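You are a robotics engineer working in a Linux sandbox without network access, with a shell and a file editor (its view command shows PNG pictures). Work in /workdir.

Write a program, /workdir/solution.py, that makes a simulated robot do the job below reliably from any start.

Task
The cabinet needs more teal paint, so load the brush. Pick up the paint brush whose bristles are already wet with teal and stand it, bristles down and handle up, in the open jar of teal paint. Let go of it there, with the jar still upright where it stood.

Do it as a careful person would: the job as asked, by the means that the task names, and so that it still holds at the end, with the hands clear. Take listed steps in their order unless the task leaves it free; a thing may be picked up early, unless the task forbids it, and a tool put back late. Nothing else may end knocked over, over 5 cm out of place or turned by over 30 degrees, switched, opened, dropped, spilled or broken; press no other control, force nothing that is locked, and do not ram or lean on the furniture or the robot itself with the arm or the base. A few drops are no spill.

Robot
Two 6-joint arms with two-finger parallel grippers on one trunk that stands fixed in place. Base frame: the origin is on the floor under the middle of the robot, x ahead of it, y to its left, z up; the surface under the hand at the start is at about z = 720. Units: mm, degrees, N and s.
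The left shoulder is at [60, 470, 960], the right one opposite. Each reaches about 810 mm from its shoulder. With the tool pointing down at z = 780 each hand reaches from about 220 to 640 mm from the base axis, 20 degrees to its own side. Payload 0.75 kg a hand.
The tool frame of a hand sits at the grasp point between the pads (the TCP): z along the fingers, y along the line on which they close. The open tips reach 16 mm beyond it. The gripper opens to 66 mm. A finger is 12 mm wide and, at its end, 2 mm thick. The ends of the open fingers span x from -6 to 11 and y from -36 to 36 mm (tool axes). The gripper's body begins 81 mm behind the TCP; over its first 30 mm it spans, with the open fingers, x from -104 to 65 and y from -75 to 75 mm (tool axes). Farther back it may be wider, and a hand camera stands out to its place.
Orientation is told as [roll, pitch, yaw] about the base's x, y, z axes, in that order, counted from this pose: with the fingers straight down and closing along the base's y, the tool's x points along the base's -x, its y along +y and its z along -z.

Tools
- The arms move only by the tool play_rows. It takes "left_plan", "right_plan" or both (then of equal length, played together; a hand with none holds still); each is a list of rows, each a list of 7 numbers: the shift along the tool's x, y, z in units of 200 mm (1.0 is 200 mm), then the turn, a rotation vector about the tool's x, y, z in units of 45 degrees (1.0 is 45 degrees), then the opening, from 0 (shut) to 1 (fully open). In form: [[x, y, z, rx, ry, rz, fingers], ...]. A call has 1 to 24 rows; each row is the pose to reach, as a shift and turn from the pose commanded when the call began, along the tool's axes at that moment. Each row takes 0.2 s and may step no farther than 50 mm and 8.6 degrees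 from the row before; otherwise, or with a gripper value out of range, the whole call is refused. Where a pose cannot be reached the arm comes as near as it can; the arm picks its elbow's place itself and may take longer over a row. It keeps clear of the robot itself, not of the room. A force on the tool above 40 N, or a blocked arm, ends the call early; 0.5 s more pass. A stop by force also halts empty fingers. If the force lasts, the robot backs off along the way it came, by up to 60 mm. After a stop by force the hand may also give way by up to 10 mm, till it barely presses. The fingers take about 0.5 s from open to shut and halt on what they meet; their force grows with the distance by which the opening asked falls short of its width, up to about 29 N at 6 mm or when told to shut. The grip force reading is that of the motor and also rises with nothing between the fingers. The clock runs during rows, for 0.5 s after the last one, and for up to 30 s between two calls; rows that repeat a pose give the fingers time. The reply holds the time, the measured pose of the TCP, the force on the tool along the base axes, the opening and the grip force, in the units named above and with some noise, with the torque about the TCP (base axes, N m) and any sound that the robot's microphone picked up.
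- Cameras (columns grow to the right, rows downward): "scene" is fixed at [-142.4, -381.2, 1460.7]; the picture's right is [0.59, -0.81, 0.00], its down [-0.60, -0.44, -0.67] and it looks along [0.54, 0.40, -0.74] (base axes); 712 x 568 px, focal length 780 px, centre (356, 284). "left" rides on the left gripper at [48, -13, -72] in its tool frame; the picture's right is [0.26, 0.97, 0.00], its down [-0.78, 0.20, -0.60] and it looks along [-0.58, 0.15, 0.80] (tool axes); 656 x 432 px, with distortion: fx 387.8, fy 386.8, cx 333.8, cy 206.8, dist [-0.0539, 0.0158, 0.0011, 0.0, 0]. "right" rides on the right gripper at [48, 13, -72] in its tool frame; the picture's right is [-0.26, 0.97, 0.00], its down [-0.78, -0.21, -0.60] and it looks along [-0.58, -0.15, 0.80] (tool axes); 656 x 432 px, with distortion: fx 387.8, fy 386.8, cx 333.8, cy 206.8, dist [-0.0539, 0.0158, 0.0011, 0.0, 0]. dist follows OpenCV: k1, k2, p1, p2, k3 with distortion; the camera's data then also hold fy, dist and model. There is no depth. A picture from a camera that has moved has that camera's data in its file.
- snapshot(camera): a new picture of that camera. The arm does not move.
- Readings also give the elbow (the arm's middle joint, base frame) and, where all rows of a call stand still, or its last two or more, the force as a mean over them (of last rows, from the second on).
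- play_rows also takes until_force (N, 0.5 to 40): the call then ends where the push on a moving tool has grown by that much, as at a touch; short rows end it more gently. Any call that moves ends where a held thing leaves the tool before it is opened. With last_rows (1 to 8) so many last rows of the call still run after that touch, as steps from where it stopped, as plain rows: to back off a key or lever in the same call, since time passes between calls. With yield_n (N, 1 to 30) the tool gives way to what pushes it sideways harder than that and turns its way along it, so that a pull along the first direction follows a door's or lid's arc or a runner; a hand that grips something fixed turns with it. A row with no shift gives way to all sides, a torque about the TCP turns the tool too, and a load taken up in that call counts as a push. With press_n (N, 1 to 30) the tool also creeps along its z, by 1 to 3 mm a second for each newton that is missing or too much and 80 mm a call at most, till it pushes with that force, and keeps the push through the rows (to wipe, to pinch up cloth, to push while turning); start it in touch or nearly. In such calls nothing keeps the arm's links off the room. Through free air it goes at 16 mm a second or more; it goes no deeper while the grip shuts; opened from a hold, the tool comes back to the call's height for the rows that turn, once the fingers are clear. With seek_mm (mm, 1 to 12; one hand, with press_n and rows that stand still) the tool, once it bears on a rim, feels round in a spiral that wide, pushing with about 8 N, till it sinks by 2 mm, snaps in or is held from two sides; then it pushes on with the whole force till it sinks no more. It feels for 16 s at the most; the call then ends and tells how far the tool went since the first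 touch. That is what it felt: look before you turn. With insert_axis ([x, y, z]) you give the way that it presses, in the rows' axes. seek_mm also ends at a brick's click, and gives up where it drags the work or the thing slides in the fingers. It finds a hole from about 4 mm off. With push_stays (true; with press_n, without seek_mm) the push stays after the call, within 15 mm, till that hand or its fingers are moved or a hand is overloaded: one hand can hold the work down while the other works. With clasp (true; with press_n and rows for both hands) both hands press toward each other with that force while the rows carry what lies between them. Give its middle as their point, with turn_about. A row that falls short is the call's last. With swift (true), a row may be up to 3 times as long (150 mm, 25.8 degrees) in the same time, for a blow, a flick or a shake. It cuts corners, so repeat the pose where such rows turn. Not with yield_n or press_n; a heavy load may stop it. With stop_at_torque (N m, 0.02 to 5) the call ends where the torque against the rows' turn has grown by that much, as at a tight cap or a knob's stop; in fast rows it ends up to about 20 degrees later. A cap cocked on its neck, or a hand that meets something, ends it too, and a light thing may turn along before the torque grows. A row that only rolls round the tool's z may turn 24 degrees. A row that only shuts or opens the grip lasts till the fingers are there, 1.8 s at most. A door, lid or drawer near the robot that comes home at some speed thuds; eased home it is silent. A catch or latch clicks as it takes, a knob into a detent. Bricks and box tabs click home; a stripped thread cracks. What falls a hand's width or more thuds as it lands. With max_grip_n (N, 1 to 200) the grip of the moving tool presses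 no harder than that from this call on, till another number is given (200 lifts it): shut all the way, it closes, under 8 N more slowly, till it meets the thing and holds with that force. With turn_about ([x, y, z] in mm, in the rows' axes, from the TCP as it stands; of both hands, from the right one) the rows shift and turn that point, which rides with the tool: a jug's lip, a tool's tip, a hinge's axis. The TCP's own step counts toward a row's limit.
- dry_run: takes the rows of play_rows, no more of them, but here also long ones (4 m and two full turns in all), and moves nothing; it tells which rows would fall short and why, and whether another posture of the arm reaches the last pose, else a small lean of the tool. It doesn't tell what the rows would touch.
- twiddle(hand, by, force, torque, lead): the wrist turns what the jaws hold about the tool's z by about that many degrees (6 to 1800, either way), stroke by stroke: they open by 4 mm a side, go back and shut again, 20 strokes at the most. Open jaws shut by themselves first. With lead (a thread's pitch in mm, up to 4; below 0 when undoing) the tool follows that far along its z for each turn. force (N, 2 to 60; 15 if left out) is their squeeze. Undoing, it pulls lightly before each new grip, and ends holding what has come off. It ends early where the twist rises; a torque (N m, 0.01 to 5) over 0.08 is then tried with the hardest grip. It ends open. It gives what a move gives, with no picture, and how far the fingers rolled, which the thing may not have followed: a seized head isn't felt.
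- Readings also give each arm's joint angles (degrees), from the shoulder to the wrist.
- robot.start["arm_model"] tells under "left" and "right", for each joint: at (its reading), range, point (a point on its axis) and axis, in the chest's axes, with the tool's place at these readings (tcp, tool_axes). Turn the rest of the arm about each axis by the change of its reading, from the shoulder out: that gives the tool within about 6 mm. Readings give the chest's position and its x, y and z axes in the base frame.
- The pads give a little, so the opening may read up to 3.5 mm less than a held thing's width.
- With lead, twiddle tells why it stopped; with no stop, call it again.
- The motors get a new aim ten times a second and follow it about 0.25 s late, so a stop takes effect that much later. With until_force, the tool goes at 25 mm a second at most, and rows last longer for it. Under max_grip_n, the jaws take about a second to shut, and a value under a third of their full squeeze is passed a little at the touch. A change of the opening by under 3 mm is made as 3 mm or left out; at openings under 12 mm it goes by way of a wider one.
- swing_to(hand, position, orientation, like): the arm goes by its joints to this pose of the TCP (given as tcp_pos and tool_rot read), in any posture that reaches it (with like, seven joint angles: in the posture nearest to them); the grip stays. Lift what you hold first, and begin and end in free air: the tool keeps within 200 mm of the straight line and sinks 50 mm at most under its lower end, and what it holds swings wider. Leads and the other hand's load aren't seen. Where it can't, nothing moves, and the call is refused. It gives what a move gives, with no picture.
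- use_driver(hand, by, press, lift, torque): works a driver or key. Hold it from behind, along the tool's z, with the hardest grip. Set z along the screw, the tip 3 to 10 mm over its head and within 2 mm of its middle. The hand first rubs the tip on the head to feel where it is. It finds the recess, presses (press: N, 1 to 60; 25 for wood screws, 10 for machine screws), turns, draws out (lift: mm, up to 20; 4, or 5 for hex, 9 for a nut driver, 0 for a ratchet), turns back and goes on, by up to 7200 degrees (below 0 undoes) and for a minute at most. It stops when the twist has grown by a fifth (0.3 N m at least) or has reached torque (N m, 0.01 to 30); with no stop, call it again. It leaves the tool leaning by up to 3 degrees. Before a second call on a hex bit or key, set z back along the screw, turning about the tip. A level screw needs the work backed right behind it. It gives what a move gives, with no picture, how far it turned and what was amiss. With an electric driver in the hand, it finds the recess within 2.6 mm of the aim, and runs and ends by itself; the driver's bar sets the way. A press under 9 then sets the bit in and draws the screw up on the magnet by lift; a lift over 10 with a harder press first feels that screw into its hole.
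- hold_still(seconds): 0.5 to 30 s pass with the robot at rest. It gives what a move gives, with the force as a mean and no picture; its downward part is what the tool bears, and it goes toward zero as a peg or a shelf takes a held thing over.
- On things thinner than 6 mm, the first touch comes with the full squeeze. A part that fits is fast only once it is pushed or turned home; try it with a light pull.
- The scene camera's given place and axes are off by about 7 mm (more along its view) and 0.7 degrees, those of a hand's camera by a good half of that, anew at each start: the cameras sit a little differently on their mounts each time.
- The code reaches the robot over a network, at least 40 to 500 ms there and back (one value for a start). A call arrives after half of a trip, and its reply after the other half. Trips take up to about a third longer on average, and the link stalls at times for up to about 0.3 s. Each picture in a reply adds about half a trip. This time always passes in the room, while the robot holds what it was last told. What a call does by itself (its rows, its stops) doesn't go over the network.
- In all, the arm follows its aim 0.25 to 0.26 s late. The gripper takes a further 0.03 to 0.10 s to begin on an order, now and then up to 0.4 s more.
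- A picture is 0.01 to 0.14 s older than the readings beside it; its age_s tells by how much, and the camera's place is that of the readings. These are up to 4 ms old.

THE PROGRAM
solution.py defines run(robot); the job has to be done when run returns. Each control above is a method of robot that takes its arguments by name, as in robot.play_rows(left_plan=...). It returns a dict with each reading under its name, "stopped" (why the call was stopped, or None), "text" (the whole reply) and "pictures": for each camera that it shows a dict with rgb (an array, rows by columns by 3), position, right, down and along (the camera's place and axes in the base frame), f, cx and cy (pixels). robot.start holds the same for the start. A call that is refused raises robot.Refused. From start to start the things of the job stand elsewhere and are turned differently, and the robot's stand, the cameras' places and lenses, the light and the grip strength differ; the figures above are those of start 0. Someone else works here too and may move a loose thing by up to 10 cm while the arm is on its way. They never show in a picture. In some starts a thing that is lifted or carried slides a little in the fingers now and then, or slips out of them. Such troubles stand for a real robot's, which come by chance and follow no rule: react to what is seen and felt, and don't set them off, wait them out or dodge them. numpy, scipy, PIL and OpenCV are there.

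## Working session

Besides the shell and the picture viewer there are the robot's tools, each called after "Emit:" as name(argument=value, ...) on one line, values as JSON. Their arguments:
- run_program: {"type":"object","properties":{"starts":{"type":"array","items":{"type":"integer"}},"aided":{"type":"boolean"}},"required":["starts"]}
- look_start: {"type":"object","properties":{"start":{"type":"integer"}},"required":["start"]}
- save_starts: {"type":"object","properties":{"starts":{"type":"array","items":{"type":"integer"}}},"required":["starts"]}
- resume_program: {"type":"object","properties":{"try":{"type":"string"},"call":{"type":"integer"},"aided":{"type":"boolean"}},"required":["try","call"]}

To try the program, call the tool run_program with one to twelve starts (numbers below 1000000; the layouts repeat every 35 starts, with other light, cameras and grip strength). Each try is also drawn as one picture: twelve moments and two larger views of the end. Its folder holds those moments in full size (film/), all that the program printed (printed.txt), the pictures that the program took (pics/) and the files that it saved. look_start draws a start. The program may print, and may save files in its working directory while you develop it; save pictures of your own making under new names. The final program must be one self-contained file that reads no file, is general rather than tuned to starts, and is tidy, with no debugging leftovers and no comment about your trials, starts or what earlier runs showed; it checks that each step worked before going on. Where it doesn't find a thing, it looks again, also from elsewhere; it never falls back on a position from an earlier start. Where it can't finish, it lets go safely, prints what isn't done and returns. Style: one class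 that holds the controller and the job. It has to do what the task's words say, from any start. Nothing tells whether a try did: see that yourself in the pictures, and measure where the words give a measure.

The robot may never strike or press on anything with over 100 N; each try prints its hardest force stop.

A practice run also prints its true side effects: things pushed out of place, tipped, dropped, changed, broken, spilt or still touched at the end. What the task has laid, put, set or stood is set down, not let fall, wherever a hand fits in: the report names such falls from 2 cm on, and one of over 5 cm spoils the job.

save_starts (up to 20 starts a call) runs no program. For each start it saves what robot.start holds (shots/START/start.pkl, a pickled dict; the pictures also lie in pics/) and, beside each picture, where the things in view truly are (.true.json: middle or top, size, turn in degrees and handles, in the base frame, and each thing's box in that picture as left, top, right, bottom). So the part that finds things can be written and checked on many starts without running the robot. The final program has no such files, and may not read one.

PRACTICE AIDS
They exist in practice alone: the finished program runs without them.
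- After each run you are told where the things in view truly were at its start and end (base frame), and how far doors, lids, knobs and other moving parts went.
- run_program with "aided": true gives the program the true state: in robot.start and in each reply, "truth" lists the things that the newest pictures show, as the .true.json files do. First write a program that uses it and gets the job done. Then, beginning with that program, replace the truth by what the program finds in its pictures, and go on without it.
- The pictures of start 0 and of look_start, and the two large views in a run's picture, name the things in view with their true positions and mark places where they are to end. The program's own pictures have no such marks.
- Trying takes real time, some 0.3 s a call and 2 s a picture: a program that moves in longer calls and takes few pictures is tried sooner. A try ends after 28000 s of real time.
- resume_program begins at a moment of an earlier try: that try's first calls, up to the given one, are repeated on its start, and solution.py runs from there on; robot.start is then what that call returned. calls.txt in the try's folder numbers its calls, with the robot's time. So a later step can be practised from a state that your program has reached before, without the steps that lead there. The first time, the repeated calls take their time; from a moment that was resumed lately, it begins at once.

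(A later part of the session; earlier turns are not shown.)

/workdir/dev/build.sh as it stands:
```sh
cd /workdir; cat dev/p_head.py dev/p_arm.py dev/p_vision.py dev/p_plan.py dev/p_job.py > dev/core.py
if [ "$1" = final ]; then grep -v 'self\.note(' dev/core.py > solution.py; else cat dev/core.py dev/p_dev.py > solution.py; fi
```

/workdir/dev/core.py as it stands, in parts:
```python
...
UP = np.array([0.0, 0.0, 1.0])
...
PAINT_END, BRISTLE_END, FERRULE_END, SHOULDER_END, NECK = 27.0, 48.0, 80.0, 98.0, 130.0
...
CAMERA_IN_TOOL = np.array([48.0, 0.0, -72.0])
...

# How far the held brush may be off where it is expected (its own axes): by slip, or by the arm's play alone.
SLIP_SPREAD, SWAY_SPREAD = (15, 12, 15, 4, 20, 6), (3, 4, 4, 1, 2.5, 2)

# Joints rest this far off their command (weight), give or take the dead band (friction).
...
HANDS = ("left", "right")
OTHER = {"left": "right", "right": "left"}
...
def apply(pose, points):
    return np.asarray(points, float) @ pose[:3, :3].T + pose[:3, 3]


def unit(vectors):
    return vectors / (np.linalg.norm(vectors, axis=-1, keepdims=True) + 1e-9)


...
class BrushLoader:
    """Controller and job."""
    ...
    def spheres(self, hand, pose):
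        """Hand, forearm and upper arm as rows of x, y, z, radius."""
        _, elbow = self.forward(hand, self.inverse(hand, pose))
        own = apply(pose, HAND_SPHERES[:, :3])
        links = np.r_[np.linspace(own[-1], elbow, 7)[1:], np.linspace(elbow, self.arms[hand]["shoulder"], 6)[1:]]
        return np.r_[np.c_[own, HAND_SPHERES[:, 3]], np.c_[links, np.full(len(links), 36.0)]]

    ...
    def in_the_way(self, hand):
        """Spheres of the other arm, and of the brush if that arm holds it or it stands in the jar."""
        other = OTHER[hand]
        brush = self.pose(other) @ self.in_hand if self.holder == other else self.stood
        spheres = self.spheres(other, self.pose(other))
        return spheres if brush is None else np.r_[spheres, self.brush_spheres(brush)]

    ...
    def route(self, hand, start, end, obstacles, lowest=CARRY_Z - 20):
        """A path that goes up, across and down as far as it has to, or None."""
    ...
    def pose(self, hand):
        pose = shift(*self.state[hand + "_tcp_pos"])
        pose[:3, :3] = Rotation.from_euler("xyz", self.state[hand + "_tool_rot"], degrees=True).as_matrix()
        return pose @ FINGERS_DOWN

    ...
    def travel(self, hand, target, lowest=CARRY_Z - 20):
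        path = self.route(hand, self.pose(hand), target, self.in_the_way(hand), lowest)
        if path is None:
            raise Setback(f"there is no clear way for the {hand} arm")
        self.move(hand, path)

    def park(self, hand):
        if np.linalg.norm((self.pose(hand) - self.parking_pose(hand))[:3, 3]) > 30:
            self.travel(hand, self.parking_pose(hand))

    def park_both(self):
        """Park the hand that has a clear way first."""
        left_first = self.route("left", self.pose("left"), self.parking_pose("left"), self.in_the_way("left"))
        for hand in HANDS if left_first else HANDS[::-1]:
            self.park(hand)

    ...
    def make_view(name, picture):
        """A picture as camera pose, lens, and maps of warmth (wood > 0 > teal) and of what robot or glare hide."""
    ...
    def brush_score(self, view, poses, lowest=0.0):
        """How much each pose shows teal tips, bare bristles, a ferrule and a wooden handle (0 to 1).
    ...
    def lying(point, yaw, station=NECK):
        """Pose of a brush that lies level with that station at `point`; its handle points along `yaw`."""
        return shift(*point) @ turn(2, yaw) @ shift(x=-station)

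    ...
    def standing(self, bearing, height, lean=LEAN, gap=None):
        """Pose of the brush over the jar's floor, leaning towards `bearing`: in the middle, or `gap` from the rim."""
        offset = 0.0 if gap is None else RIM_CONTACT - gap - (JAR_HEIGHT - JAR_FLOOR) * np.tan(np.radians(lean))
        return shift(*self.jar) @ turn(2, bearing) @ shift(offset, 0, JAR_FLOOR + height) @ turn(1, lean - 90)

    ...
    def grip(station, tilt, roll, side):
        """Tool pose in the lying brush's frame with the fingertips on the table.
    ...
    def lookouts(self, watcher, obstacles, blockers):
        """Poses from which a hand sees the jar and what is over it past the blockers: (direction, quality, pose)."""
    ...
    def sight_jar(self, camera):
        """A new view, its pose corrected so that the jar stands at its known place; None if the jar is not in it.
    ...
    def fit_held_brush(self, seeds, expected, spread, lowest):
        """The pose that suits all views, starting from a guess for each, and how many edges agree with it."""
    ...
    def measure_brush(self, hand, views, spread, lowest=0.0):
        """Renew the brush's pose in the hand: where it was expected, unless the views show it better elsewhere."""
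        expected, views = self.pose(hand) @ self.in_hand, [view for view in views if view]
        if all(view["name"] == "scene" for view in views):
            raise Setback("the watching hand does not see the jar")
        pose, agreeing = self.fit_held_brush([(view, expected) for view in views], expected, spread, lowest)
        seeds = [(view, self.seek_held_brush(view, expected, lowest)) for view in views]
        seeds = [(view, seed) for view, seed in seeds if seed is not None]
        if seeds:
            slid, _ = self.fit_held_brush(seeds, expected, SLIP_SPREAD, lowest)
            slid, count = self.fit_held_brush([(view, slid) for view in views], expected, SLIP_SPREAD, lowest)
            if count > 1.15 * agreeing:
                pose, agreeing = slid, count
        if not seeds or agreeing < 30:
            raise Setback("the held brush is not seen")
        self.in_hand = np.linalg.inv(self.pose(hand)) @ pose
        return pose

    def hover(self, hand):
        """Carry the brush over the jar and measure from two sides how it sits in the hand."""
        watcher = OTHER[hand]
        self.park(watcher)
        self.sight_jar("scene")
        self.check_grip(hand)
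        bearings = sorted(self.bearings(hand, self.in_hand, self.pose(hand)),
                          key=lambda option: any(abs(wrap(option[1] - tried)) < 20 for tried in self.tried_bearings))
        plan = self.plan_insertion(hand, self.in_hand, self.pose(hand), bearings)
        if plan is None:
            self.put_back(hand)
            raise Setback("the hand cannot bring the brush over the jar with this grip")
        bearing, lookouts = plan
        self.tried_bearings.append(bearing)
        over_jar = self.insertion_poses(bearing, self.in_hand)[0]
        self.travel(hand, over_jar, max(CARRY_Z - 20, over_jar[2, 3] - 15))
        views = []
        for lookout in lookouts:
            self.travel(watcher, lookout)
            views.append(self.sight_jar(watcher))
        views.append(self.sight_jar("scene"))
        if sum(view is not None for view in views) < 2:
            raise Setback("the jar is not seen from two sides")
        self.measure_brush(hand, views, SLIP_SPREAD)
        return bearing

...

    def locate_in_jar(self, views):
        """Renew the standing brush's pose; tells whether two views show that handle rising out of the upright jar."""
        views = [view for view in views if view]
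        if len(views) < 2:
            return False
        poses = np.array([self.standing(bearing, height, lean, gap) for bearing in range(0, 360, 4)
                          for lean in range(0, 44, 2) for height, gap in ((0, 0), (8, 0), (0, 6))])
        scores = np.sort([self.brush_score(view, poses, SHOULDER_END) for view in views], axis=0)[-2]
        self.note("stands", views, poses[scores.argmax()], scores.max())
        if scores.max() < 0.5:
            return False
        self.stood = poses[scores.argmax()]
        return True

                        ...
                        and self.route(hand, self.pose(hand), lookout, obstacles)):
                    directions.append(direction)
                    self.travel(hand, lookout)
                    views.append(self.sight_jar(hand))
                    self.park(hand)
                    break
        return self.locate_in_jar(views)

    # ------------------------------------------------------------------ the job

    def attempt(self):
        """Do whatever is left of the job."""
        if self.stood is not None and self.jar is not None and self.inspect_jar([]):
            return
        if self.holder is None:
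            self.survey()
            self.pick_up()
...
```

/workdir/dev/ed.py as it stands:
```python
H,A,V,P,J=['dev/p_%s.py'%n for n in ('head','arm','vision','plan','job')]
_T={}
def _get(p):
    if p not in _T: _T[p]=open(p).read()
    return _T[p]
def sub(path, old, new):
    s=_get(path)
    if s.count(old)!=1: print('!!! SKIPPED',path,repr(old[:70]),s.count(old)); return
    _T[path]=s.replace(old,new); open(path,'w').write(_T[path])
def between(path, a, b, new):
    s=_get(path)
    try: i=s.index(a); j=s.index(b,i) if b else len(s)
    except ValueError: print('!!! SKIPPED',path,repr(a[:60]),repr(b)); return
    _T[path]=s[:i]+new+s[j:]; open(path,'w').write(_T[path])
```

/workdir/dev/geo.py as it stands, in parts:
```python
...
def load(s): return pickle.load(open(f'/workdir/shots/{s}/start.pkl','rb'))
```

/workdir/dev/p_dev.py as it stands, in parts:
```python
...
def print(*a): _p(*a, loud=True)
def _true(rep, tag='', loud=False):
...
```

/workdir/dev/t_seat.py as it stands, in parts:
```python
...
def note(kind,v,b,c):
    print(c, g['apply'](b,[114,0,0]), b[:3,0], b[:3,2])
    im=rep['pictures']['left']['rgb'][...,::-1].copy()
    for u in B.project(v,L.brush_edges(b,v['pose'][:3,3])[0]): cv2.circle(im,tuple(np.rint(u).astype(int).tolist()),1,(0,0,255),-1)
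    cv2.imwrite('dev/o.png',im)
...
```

```bash
cd /workdir && python3 - <<'E'
exec(open('dev/ed.py').read())
sub(H,'''# How far the held brush may be off where it is expected (its own axes): by slip, or by the arm's play alone.
SLIP_SPREAD, SWAY_SPREAD = (15, 12, 15, 4, 20, 6), (3, 4, 4, 1, 2.5, 2)
''','''# How far the held brush may be off where it is expected, along and about its own axes:
# by the arm's error at first sight, by its play from look to look, and by sliding between the pads.
ARM_SPREAD, SWAY_SPREAD, SLIP_SPREAD = (15, 12, 15, 4, 20, 6), (3, 4, 4, 1, 2.5, 2), (15, 0, 12, 0, 20, 0)
''')
sub(J,'''            slid, _ = self.fit_held_brush(seeds, expected, SLIP_SPREAD, lowest)
            slid, count = self.fit_held_brush([(view, slid) for view in views], expected, SLIP_SPREAD, lowest)
''','''            loose = np.maximum(spread, SLIP_SPREAD)
            slid, _ = self.fit_held_brush(seeds, expected, loose, lowest)
            slid, count = self.fit_held_brush([(view, slid) for view in views], expected, loose, lowest)
''')
sub(J,'self.measure_brush(hand, views, SLIP_SPREAD)','self.measure_brush(hand, views, ARM_SPREAD)')
between(J,'    def locate_in_jar','    # ------------------------------------------------------------------ the job','''    def well_apart(self, eye, other):
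        """Whether two cameras see the jar from clearly different sides."""
        centre = self.jar + 140 * UP
        return unit(eye - centre) @ unit(other - centre) < np.cos(np.radians(38))

    def locate_in_jar(self, views):
        """Renew the standing brush's pose; tells whether two sides show its handle rising out of the upright jar."""
        poses = np.array([self.standing(bearing, height, lean, gap) for bearing in range(0, 360, 4)
                          for lean in range(0, 44, 2) for height, gap in ((0, 0), (8, 0), (0, 6))])
        sights = [(view["pose"][:3, 3], self.brush_score(view, poses, SHOULDER_END)) for view in views if view]
        scores = np.zeros(len(poses))
        for (eye, first), (other, second) in itertools.combinations(sights, 2):
            if self.well_apart(eye, other):
                scores = np.maximum(scores, np.minimum(first, second))
        self.note("stands", [view for view in views if view], poses[scores.argmax()], scores.max())
        if scores.max() < 0.5:
            return False
        self.stood = poses[scores.argmax()]
        return True

    def inspect_jar(self, views):
        """Clear the hands and tell whether the brush stands in the jar; in doubt, look from more sides."""
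        self.park_both()
        views = views + [self.sight_jar("scene")]
        eyes = [view["pose"][:3, 3] for view in views if view]
        for hand in HANDS * 2:
            if self.locate_in_jar(views):
                return True
            obstacles, parked = self.in_the_way(hand), self.spheres(OTHER[hand], self.pose(OTHER[hand]))
            for _, _, lookout in self.lookouts(hand, obstacles, parked):
                eye = apply(lookout, CAMERA_IN_TOOL)
                if (all(self.well_apart(eye, other) for other in eyes)
                        and self.route(hand, self.pose(hand), lookout, obstacles)):
                    self.travel(hand, lookout)
                    views.append(self.sight_jar(hand))
                    eyes.append(eye)
                    self.park(hand)
                    break
        return self.locate_in_jar(views)

''')
E
sh dev/build.sh; cat > dev/t_st.py <<'E'
import glob,pickle,numpy as np,sys
g={}; exec(open('dev/core.py').read(),g); B=g['BrushLoader']
import re
for d in sorted(glob.glob('runs/01[67]_*'))+sorted(glob.glob('runs/021_*')):
    try: pics,log=pickle.load(open(d+'/log.pkl','rb'))
    except Exception: continue
    ent={k:cam for kind,k,cam,pose in log if kind=='stands'}
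    if not ent: continue
    L=B.__new__(B); txt=open(d+'/log.txt').read()
    L.jar=np.array(re.findall(r'PLAN .* jar \[(.*?)\]',txt)[-1].split(),float)
    hv=[k for k in ent if pics[k][0]!='scene']; sv=[k for k in ent if pics[k][0]=='scene']
    if not hv or not sv: print(d,'no pair'); continue
    views=[dict(B.make_view(*pics[k]),pose=ent[k]) for k in (hv[0],sv[-1])]
    c=L.jar+[0,0,140]; u=[g['unit'](v['pose'][:3,3]-c) for v in views]
    L.well_apart=lambda a,b:True
    L.note=lambda k,a,b,c: print(d,'angle %.0f score %.2f'%(np.degrees(np.arccos(u[0]@u[1])),c))
    L.locate_in_jar(views)
E
python3 dev/t_st.py
```

```text
runs/016_start1 angle 105 score 0.92
runs/016_start13 angle 83 score 0.88
runs/016_start14 angle 59 score 0.91
runs/016_start16 angle 72 score 0.81
runs/016_start17 angle 64 score 0.96
runs/016_start18 angle 104 score 0.88
runs/016_start20 angle 38 score 0.90
runs/016_start22 angle 80 score 0.94
runs/016_start23 angle 76 score 0.77
runs/016_start3 angle 95 score 0.88
runs/017_start2 angle 56 score 0.94
runs/017_start24 angle 65 score 0.91
runs/017_start25 angle 63 score 0.93
runs/017_start27 angle 63 score 0.46
runs/017_start28 angle 99 score 0.08
runs/017_start29 angle 67 score 0.89
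runs/017_start30 angle 84 score 0.87
runs/017_start32 angle 96 score 0.74
runs/017_start34 angle 110 score 0.94
runs/017_start6 angle 32 score 0.92
runs/021_start28 angle 115 score 0.94
runs/021_start3 angle 16 score 0.68
runs/021_start6 angle 36 score 0.88
```

```bash
cd /workdir && grep STANDS runs/017_start27/log.txt; tail -3 runs/017_start27/log.txt; python3 - <<'E'
exec(open('dev/ed.py').read())
sub(J,'''        poses = np.array([self.standing(bearing, height, lean, gap) for bearing in range(0, 360, 4)
                          for lean in range(0, 44, 2) for height, gap in ((0, 0), (8, 0), (0, 6))])
''','''        leaning = itertools.product(range(0, 360, 4), (0, 8), range(0, 46, 3), (-6, 0, 6))
        poses = np.array([self.standing(*way) for way in leaning])
''')
E
sh dev/build.sh; python3 dev/t_st.py
```

```text
65.7 STANDS ['right', 'scene'] score 0.93 lean 36
76.6 STANDS ['scene'] score 0.88 lean 30
76.6 STANDS ['scene'] score 0.88 lean 30
    TRUE end [383.0, -147.0, 818.0] yaw 144.0 tilt 53 z [722.0, 913.0] tip along -32.0 across 0.6 jar [353.0, -126.0, 764.0]
Done: the brush stands in the jar.
runs/016_start1 angle 105 score 0.93
runs/016_start13 angle 83 score 0.90
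runs/016_start14 angle 59 score 0.94
runs/016_start16 angle 72 score 0.85
runs/016_start17 angle 64 score 0.93
runs/016_start18 angle 104 score 0.93
runs/016_start20 angle 38 score 0.89
runs/016_start22 angle 80 score 0.94
runs/016_start23 angle 76 score 0.74
runs/016_start3 angle 95 score 0.87
runs/017_start2 angle 56 score 0.94
runs/017_start24 angle 65 score 0.89
runs/017_start25 angle 63 score 0.93
runs/017_start27 angle 63 score 0.49
runs/017_start28 angle 99 score 0.08
runs/017_start29 angle 67 score 0.94
runs/017_start30 angle 84 score 0.87
runs/017_start32 angle 96 score 0.85
runs/017_start34 angle 110 score 0.94
runs/017_start6 angle 32 score 0.90
runs/021_start28 angle 115 score 0.94
runs/021_start3 angle 16 score 0.68
runs/021_start6 angle 36 score 0.93
```

```bash
cd /workdir && python3 - <<'E'
import pickle
s,r=pickle.load(open('runs/020_start28/own.pkl','rb')); print(list(s), list(s['pictures']))
E
cat > dev/x_res.py <<'E'

def run(robot):
    robot.start["pictures"] = dict(robot.start.get("pictures") or {}, **robot.snapshot(camera="scene")["pictures"])
    L = BrushLoader(robot)
    SETUP(L)
    try: L.run()
    finally: _pk.dump((_PICS, _LOG), open('log.pkl', 'wb'))
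E
sh dev/build.sh; cat dev/x_res.py >> solution.py; cat >> solution.py <<'E'
def SETUP(L):
    L.holder='left'; L.fingers['left']=0.0; L.seat=L.in_hand=np.linalg.inv(L.grip(130,20,0,0))
    L.jar=np.array([468.7,-90.9,720]); L.brush=L.lying([443.2,138.4,727],38.7)
E
```

```text
['stopped', 'text', 'time', 'left_tcp_pos', 'left_tool_rot', 'left_force', 'left_ft_torque', 'left_opening', 'left_grasp_force', 'left_joint angles', 'left_elbow', 'right_tcp_pos', 'right_tool_rot', 'right_force', 'right_ft_torque', 'right_opening', 'right_grasp_force', 'right_joint angles', 'right_elbow', "left joints allow a turn about the tool's z of", 'chest position', 'chest axes', 'truth', 'pictures', 'arm_model'] []
```

Emit:
resume_program(try="017_start28", call=45, aided=true)

```text
start 28: the program ran to its end; ended at 197 s after 92 calls; force stops 0; side effects: none; picture: runs/023_start28/film.png
truly, at the start (base frame, mm): wet paint brush middle [412.0, 121.0, 727.0], turned -140.0 degrees; teal paint jar middle [461.0, -87.0, 764.0], turned -140.0 degrees
truly, at the end (base frame, mm): wet paint brush middle [465.0, -119.0, 838.0], turned 99.0 degrees; teal paint jar middle [461.0, -87.0, 764.0], turned -139.0 degrees
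Setback: the brush slipped out of the fingers.
Done: the brush stands in the jar.
```

```bash
cd /workdir && cut -c1-190 runs/023_start28/log.txt | grep -v ' n1 to' | awk '!(/TRUE/ && $0==prev){print} {if(/TRUE/)prev=$0}' | head -60
```

```text
    TRUE  [538.0, 152.0, 727.0] yaw -135.0 tilt 180 z [719.0, 734.0] tip along 337.4 across 114.6 jar [461.0, -87.0, 764.0]
    jar scene#0 0.05 [490.7 -29.9 709.2]
55.5 SEAT slight 0.00 best 0.14 change 0.0 centre [457.9 135.6 847.8] axis [-15. -10.  98.]
Setback: the brush slipped out of the fingers.
  70.3 mv l n22 to [ 310.  423. 1080.] err [-0.3 -3.4  3.8] 1.4d F [0.4, 0.2, -9.9] op 66.0  
    jar scene#2 0.82 
    jarfit scene#2 71.00 [469.1 -89.9 731.1]
70.3 STANDS ['scene'] score 0.00 lean 0
  76.3 mv l n22 to [223. -91. 955.] err [ 0.3  2.6 -8.6] 1.7d F [-3.5, 30.4, -4.2] op 66.0  
    jar left#3 0.54 
    jarfit left#3 67.00 [434.2 -66.8 694.1]
  81.9 mv l n23 to [ 310.  423. 1080.] err [-1.2 -1.5  1.2] 0.8d F [-10.1, 1.4, -10.4] op 66.0  
81.9 STANDS ['scene', 'left'] score 0.09 lean 9
  85.4 mv r n11 to [ 311. -279.  955.] err [-0.9  0.3 -2.3] 0.8d F [0.6, -1.4, 7.2] op 66.0  
    jar right#4 0.79 
    jarfit right#4 71.00 [471.7 -78.2 739.5]
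  88.7 mv r n11 to [ 310. -423. 1080.] err [-0.1 -0.2 -3.8] 0.5d F [-10.0, -1.1, -9.2] op 66.0  
88.7 STANDS ['scene', 'left', 'right'] score 0.22 lean 15
  93.0 mv l n14 to [385. 140. 955.] err [-0.7  1.1 -3.2] 0.3d F [1.2, 0.2, 4.9] op 66.0  
    jar left#5 0.56 
    jarfit left#5 70.00 [472.3 -80.1 737.7]
  97.0 mv l n14 to [ 310.  423. 1080.] err [-4.2 -1.6  4.9] 1.1d F [-0.3, -0.8, -9.5] op 66.0  
97.0 STANDS ['scene', 'left', 'right', 'left'] score 0.46 lean 3
  102.3 mv r n19 to [ 511. -333.  955.] err [-0.1  1.9 -3.5] 0.4d F [2.4, -1.7, 6.2] op 66.0  
    jar right#6 0.77 
    jarfit right#6 80.00 [477.2 -77.9 725.8]
  107.2 mv r n19 to [ 310. -423. 1080.] err [-2.2 -0.2  5.3] 1.0d F [4.7, -0.5, -5.9] op 66.0  
107.2 STANDS ['scene', 'left', 'right', 'left', 'right'] score 0.46 lean 3
    jar scene#7 0.83 
    jarfit scene#7 71.00 [468.5 -91.5 729.8]
    brush scene#7 0.58 
    brushfit scene#7 43.00 [553.3 152.4 729. ]
    brush scene#8 0.58 
    brushfit scene#8 41.00 [553.2 152.1 728.8]
  113.0 mv r n14 to [ 255. -100. 1022.] err [ 1.1 -0.2 -3.9] 1.1d F [-11.3, -14.4, -6.1] op 66.0  
    brush right#9 0.00 None
  116.5 mv r n14 to [ 310. -423. 1080.] err [-1.3  0.5  5.6] 0.8d F [12.5, 3.4, 7.7] op 66.0  
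  120.0 mv l n14 to [ 255.  100. 1022.] err [  0.8   0.8 -10. ] 1.5d F [-11.8, 15.7, -7.2] op 66.0  
    brush left#10 0.86 
    brushfit left#10 105.00 [519.1 183.2 711.8]
120.0 PLAN left station 137 tilt 20 roll 0 side 0 to [510. 195. 985.] jar [468.5 -91.5 720. ] neck [519.1 183.2 727. ] yaw 50
  124.0 mv l n13 to [486. 144. 907.] err [ 0.5 -0.2 -1.6] 0.3d F [5.4, -2.4, 6.1] op 66.0  
    brush left#11 0.94 
    brushfit left#11 85.00 [536.3 158.9 737.1]
    jarrefit scene#12 34.00 [468.9 -90.  731.1]
    jar scene#12 0.01 [490.5 -57.5 698.4]
  126.2 mv l n5 to [540. 164. 812.] err [-1.4  0.2 -2. ] 0.3d F [-27.2, 12.8, 1.6] op 66.0  
    brush left#13 0.46 [548.3 161.9 729.1]
    brushfit left#13 54.00 [546.1 160.6 740. ]
  127.4 mv l n2 to [550. 166. 780.] err [-2.5  0.   0.3] 0.4d F [-27.6, 12.7, 4.2] op 66.0  
    brush left#14 0.37 [549.1 163.6 732. ]
    brushfit left#14 56.00 [547.5 161.4 741.4]
127.4 GRASP neck [547.5 161.4 741.4] yaw 50.8
  137.8 mv l n0 to [552. 167. 751.] err [ 0.1 -0.6 -5.1] 0.2d F [18.8, -7.9, -0.4] op 45.0  
139.4 SHUT opening 16.2 want 15.2 grip 27.9 tcp [551.7 166.  746.1] F [2.3, -0.8, 0.6]
  143.3 mv l n16 to [510. 195. 985.] err [0.  1.3 3.8] 0.4d F [-4.3, 2.8, -10.7] op 16.2  
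    TRUE  [498.0, 180.0, 970.0] yaw -134.0 tilt 180 z [963.0, 977.0] tip along 331.8 across 158.9 jar [461.0, -87.0, 764.0]
    jarrefit scene#15 47.00 [469.  -89.9 731.1]
    TRUE  [498.0, 180.0, 971.0] yaw -134.0 tilt 180 z [963.0, 978.0] tip along 331.8 across 158.9 jar [461.0, -87.0, 764.0]
143.3 SEAT slight 0.36 best 0.36 change 16.2 centre [497.6 180.9 978.3] axis [63. 77.  7.]
```

```bash
cd /workdir && python3 - <<'E'
exec(open('dev/ed.py').read())
sub(J,'if scores.max() < 0.5:','if scores.max() < 0.65:')
E
grep -n 'PLAN\|GRASP\|SHUT' runs/021_start28/log.txt runs/021_start6/log.txt; grep -n ' 53.5 s\| 49.* s' runs/021_start28/calls.txt; grep -n ' 46.7 s' runs/021_start6/calls.txt
sh dev/build.sh; cat dev/x_res.py >> solution.py; cat >> solution.py <<'E'
def SETUP(L):
    r=L.robot
    L.holder='left'; L.fingers['left']=0.0; L.seat=L.in_hand=np.linalg.inv(L.grip(130,20,0,0))
    L.jar=np.array([468.7,-90.9,720]); L.brush=L.lying([410,200,727],38.7)
    for n in (3,2,1.5,1):
        L.state=r.play_rows(left_plan=[[0,0,0,0,0,0,0],[0,0,0.01,0,0,0,0],[0,0,0,0,0,0,0]],max_grip_n=n)
        rep=r.snapshot(camera='left'); _true(rep,str((n,L.state['left_opening'],L.state['left_grasp_force'])),loud=True)
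        t=[t for t in rep['truth'] if t['name']=='wet paint brush']
        if not t or t[0]['tilt']>30: break
    L.state=r.play_rows(left_plan=[[0,0,0,0,0,0,0]]*2,max_grip_n=200)
E
```

```text
runs/021_start28/log.txt:6:0.0 PLAN left station 137 tilt 20 roll 0 side 0 to [440. 133. 985.] jar [468.7 -90.9 720. ] neck [434.6 128.9 727. ] yaw 40
runs/021_start28/log.txt:42:32.3 PLAN left station 137 tilt 20 roll 0 side 0 to [430. 215. 985.] jar [468.5 -91.3 720. ] neck [424.9 210.3 727. ] yaw 39
runs/021_start28/log.txt:57:39.6 GRASP neck [456.9 193.9 742. ] yaw 41.2
runs/021_start28/log.txt:68:49.7 SHUT opening 16.2 want 15.2 grip 27.6 tcp [465.  199.2 743.4] F [-10.7, 4.7, 3.9]
runs/021_start6/log.txt:6:0.0 PLAN left station 130 tilt 10 roll -0 side 1 to [291. 218. 985.] jar [ 258.5 -119.1  720. ] neck [290.7 218.1 727. ] yaw 157
runs/021_start6/log.txt:30:21.9 PLAN left station 131 tilt 15 roll -0 side 1 to [321. 155. 985.] jar [ 257.9 -118.3  720. ] neck [321.6 154.6 727. ] yaw 151
runs/021_start6/log.txt:45:32.1 GRASP neck [320.4 159.5 730.8] yaw 149.4
runs/021_start6/log.txt:55:42.8 SHUT opening 16.0 want 15.3 grip 22.9 tcp [320.3 159.9 737.4] F [-0.8, 2.2, 5.5]
38:38 49.7 s play_rows
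39:39 53.5 s play_rows
32:32 46.7 s play_rows
```

Emit:
resume_program(try="021_start28", call=39, aided=true)

```text
start 28: the program ran to its end; ended at 331 s after 155 calls; force stops 1, the hardest at 41 N; side effects: none; picture: runs/024_start28/film.png
truly, at the start (base frame, mm): wet paint brush middle [412.0, 121.0, 727.0], turned -140.0 degrees; teal paint jar middle [461.0, -87.0, 764.0], turned -140.0 degrees
truly, at the end (base frame, mm): wet paint brush middle [394.0, 193.0, 727.0], turned -150.0 degrees; teal paint jar middle [461.0, -87.0, 764.0], turned -140.0 degrees
truly, parts that move: mirror door turns from 0 (shut) to 120 (open) degrees: 0 at the start, 0 to 0 on the way, 0 at the end
    TRUE (3, 17.0, 5.2) [416.0, 206.0, 971.0] yaw -146.0 tilt 1 z [962.0, 981.0] jar [461.0, -87.0, 764.0]
    TRUE (2, 17.2, 1.7) [414.0, 205.0, 968.0] yaw -147.0 tilt 50 z [876.0, 1061.0] tip along 46.3 across 270.5 jar [461.0, -87.0, 764.0]
Setback: a pose is out of the arm's reach.
Setback: a pose is out of the arm's reach.
Setback: a pose is out of the arm's reach.
Setback: a pose is out of the arm's reach.
Setback: a pose is out of the arm's reach.
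Setback: a pose is out of the arm's reach.
Setback: a pose is out of the arm's reach.
Setback: a pose is out of the arm's reach.
Setback: a pose is out of the arm's reach.
Setback: a pose is out of the arm's reach.
Setback: a pose is out of the arm's reach.
Setback: a pose is out of the arm's reach.
Not done: the brush is not seen standing in the jar.
```

```bash
cd /workdir && cut -c1-200 runs/024_start28/log.txt | awk '!(/TRUE/ && $0==prev){print} {if(/TRUE/)prev=$0}' | head -50; echo ...; cut -c1-260 runs/024_start28/log.txt | tail -22
```

```text
    TRUE (3, 17.0, 5.2) [416.0, 206.0, 971.0] yaw -146.0 tilt 1 z [962.0, 981.0] jar [461.0, -87.0, 764.0]
    TRUE (2, 17.2, 1.7) [414.0, 205.0, 968.0] yaw -147.0 tilt 50 z [876.0, 1061.0] tip along 46.3 across 270.5 jar [461.0, -87.0, 764.0]
    TRUE  [414.0, 205.0, 969.0] yaw -147.0 tilt 50 z [877.0, 1061.0] tip along 46.3 across 270.5 jar [461.0, -87.0, 764.0]
    jar scene#0 0.82 
    jarfit scene#0 72.00 [469.1 -89.5 731.4]
57.9 SEAT slight 0.32 best 0.36 change 16.1 centre [405.9 200.9 969.6] axis [59. 48. 64.]
  63.2 mv l n18 to [467. -90. 982.] err [-1.3 -0.1  6.4] 0.5d F [-10.6, 19.0, 1.8] op 15.5  
  68.0 mv r n20 to [ 553. -322.  955.] err [-0.4 -1.2 -5.8] 0.6d F [2.5, -0.6, 5.6] op 66.0  
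    TRUE  [464.0, -117.0, 974.0] yaw -27.0 tilt 134 z [885.0, 1062.0] tip along 62.9 across 25.4 jar [461.0, -87.0, 764.0]
    jar right#2 0.79 
    jarfit right#2 81.00 [474.3 -75.1 725.1]
  76.4 mv r n34 to [ 256. -214.  955.] err [-0.7  1.8  4.8] 0.9d F [1.5, -0.4, 7.5] op 66.0  
    TRUE  [464.0, -118.0, 974.0] yaw -27.0 tilt 134 z [885.0, 1062.0] tip along 62.4 across 26.3 jar [461.0, -87.0, 764.0]
    jar right#3 0.79 
    jarfit right#3 71.00 [448.3 -62.2 731.7]
    TRUE  [464.0, -118.0, 973.0] yaw -27.0 tilt 134 z [885.0, 1062.0] tip along 62.4 across 26.3 jar [461.0, -87.0, 764.0]
    jarrefit scene#4 72.00 [469.  -89.7 731.4]
76.4 JOINT ['right', 'right', 'scene'] agree 9 change [-5.3  2.  -2.5 -0.6 -1.4 -3. ]
    held right#2 0.75 
    heldfit right#2 50.00 [ 458.4 -112.1  990.7]
    held right#3 0.31 [ 476.6 -114.9  975. ]
    heldfit right#3 62.00 [ 479.1 -107.8  979.6]
    held scene#4 0.43 [ 471.7 -100.3  987.7]
    heldfit scene#4 59.00 [476.5 -97.8 985.4]
76.4 JOINT ['right', 'right', 'scene'] agree 164 change [  4.1 -18.7   4.8  -5.6 -47.4  -4.2]
76.4 JOINT ['right', 'right', 'scene'] agree 164 change [  4.1 -18.6   4.8  -5.6 -47.4  -4.1]
Setback: a pose is out of the arm's reach.
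  82.0 mv r n11 to [ 310. -423. 1080.] err [-1.   0.5  1.7] 0.7d F [-11.2, -0.2, -9.2] op 66.0  
    TRUE  [463.0, -119.0, 973.0] yaw -27.0 tilt 134 z [885.0, 1061.0] tip along 62.9 across 27.6 jar [461.0, -87.0, 764.0]
    jarrefit scene#5 73.00 [469.  -89.7 731.4]
82.0 SEAT slight 0.31 best 0.32 change 15.5 centre [474.4 -98.5 968.4] axis [-37.  22.  90.]
  90.4 mv l n33 to [468. -89. 982.] err [ 1.8  2.7 -4.4] 1.0d F [17.8, -17.3, -4.6] op 15.5  
  93.6 mv r n13 to [ 346. -304.  955.] err [-0.1  1.8 -1.1] 0.2d F [1.4, -0.9, 7.4] op 66.0  
    TRUE  [460.0, -110.0, 944.0] yaw -69.0 tilt 127 z [847.0, 1041.0] tip along 47.5 across 9.2 jar [461.0, -87.0, 764.0]
    jar right#7 0.82 
    jarfit right#7 70.00 [476.2 -85.2 736.1]
  102.1 mv r n34 to [227. -48. 955.] err [0.4 1.4 1.7] 1.0d F [0.5, 2.2, 5.7] op 66.0  
    TRUE  [460.0, -110.0, 946.0] yaw -69.0 tilt 127 z [849.0, 1042.0] tip along 47.5 across 9.2 jar [461.0, -87.0, 764.0]
    jar right#8 0.60 
    jarfit right#8 69.00 [449.4 -61.1 712.7]
    TRUE  [460.0, -110.0, 946.0] yaw -69.0 tilt 127 z [849.0, 1043.0] tip along 47.5 across 9.2 jar [461.0, -87.0, 764.0]
    jarrefit scene#9 71.00 [469.2 -89.7 731.4]
102.1 JOINT ['right', 'right', 'scene'] agree 12 change [-0.1  2.6 -0.1  2.1 -1.1  1.2]
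    held right#7 0.70 
    heldfit right#7 73.00 [ 460.6 -106.8  957.7]
    held right#8 0.29 [ 460.7 -106.5  954. ]
    held scene#9 0.41 [476.8 -89.1 962.3]
    heldfit scene#9 49.00 [467.1 -91.8 963.5]
102.1 JOINT ['right', 'scene'] agree 105 change [-14.7 -14.4  -9.2  -5.  -41.2  -5.9]
102.1 JOINT ['right', 'right', 'scene'] agree 138 change [-14.6 -13.3  -7.8  -5.5 -40.9  -6.5]
...
301.4 JOINT ['right', 'right', 'scene'] agree 19 change [-0.5  1.  -0.   1.1  0.   2.4]
    held right#57 0.60 
    heldfit right#57 74.00 [ 458.1 -108.3  960.2]
    held right#58 0.33 [ 460.  -108.2  954.2]
    heldfit right#58 48.00 [ 452.5 -105.1  956.2]
    held scene#59 0.43 [475.8 -90.8 962.7]
    heldfit scene#59 49.00 [466.2 -93.8 963.7]
301.4 JOINT ['right', 'right', 'scene'] agree 137 change [-14.3 -12.   -5.9  -5.8 -41.5  -6.1]
301.4 JOINT ['right', 'right', 'scene'] agree 137 change [-14.1 -12.3  -5.9  -5.8 -41.4  -6.3]
Setback: a pose is out of the arm's reach.
  308.0 mv r n17 to [ 310. -423. 1080.] err [-0.9  0.9  1.9] 0.6d F [-10.1, -1.1, -9.1] op 66.0  
  313.9 mv l n23 to [415. 204. 985.] err [-0.1 -2.   3.7] 0.8d F [-17.4, 9.4, -6.3] op 15.5  
  317.3 mv l n14 to [415. 204. 759.] err [ 1.  -0.1  2.4] 0.3d F [-2.2, 1.3, 6.7] op 15.5  
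  318.1 mv l n1 to [415. 204. 752.] err [ 0.7 -0.1  0.6] 0.7d F [6.0, -2.0, 5.8] op 15.5  
  319.0 mv l n1 to [415. 204. 748.] err [-0.1 -0.2 -0.3] 0.5d F [-13.9, 8.6, 7.0] op 15.5  
  319.9 mv l n1 to [415. 204. 743.] err [ 1.  -0.7  0. ] 0.6d F [5.6, -2.1, 6.4] op 15.5  
  320.7 mv l n1 to [415. 204. 740.] err [ 0.8 -0.3  2.1] 0.4d F [5.8, -1.6, 10.4] op 15.3  
  321.5 mv l n1 to [415. 204. 740.] err [ 0.7 -0.3  2.9] 0.3d F [5.8, -1.2, 16.7] op 15.3  
  322.3 mv l n0 to [415. 204. 737.] err [ 0.3 -0.4  5.4] 0.6d F [-9.2, 4.3, 7.7] op 15.3  
  326.8 mv l n9 to [411. 211. 945.] err [0.7 0.7 6.4] 1.6d F [-1.7, 1.9, -8.3] op 44.5  ['stops so far: 1, the hardest at 41 N']
  331.2 mv l n12 to [ 310.  423. 1080.] err [-1.7 -0.7  4.2] 0.9d F [11.3, -2.7, 5.7] op 65.5  ['stops so far: 1, the hardest at 41 N']
Not done: the brush is not seen standing in the jar.
```

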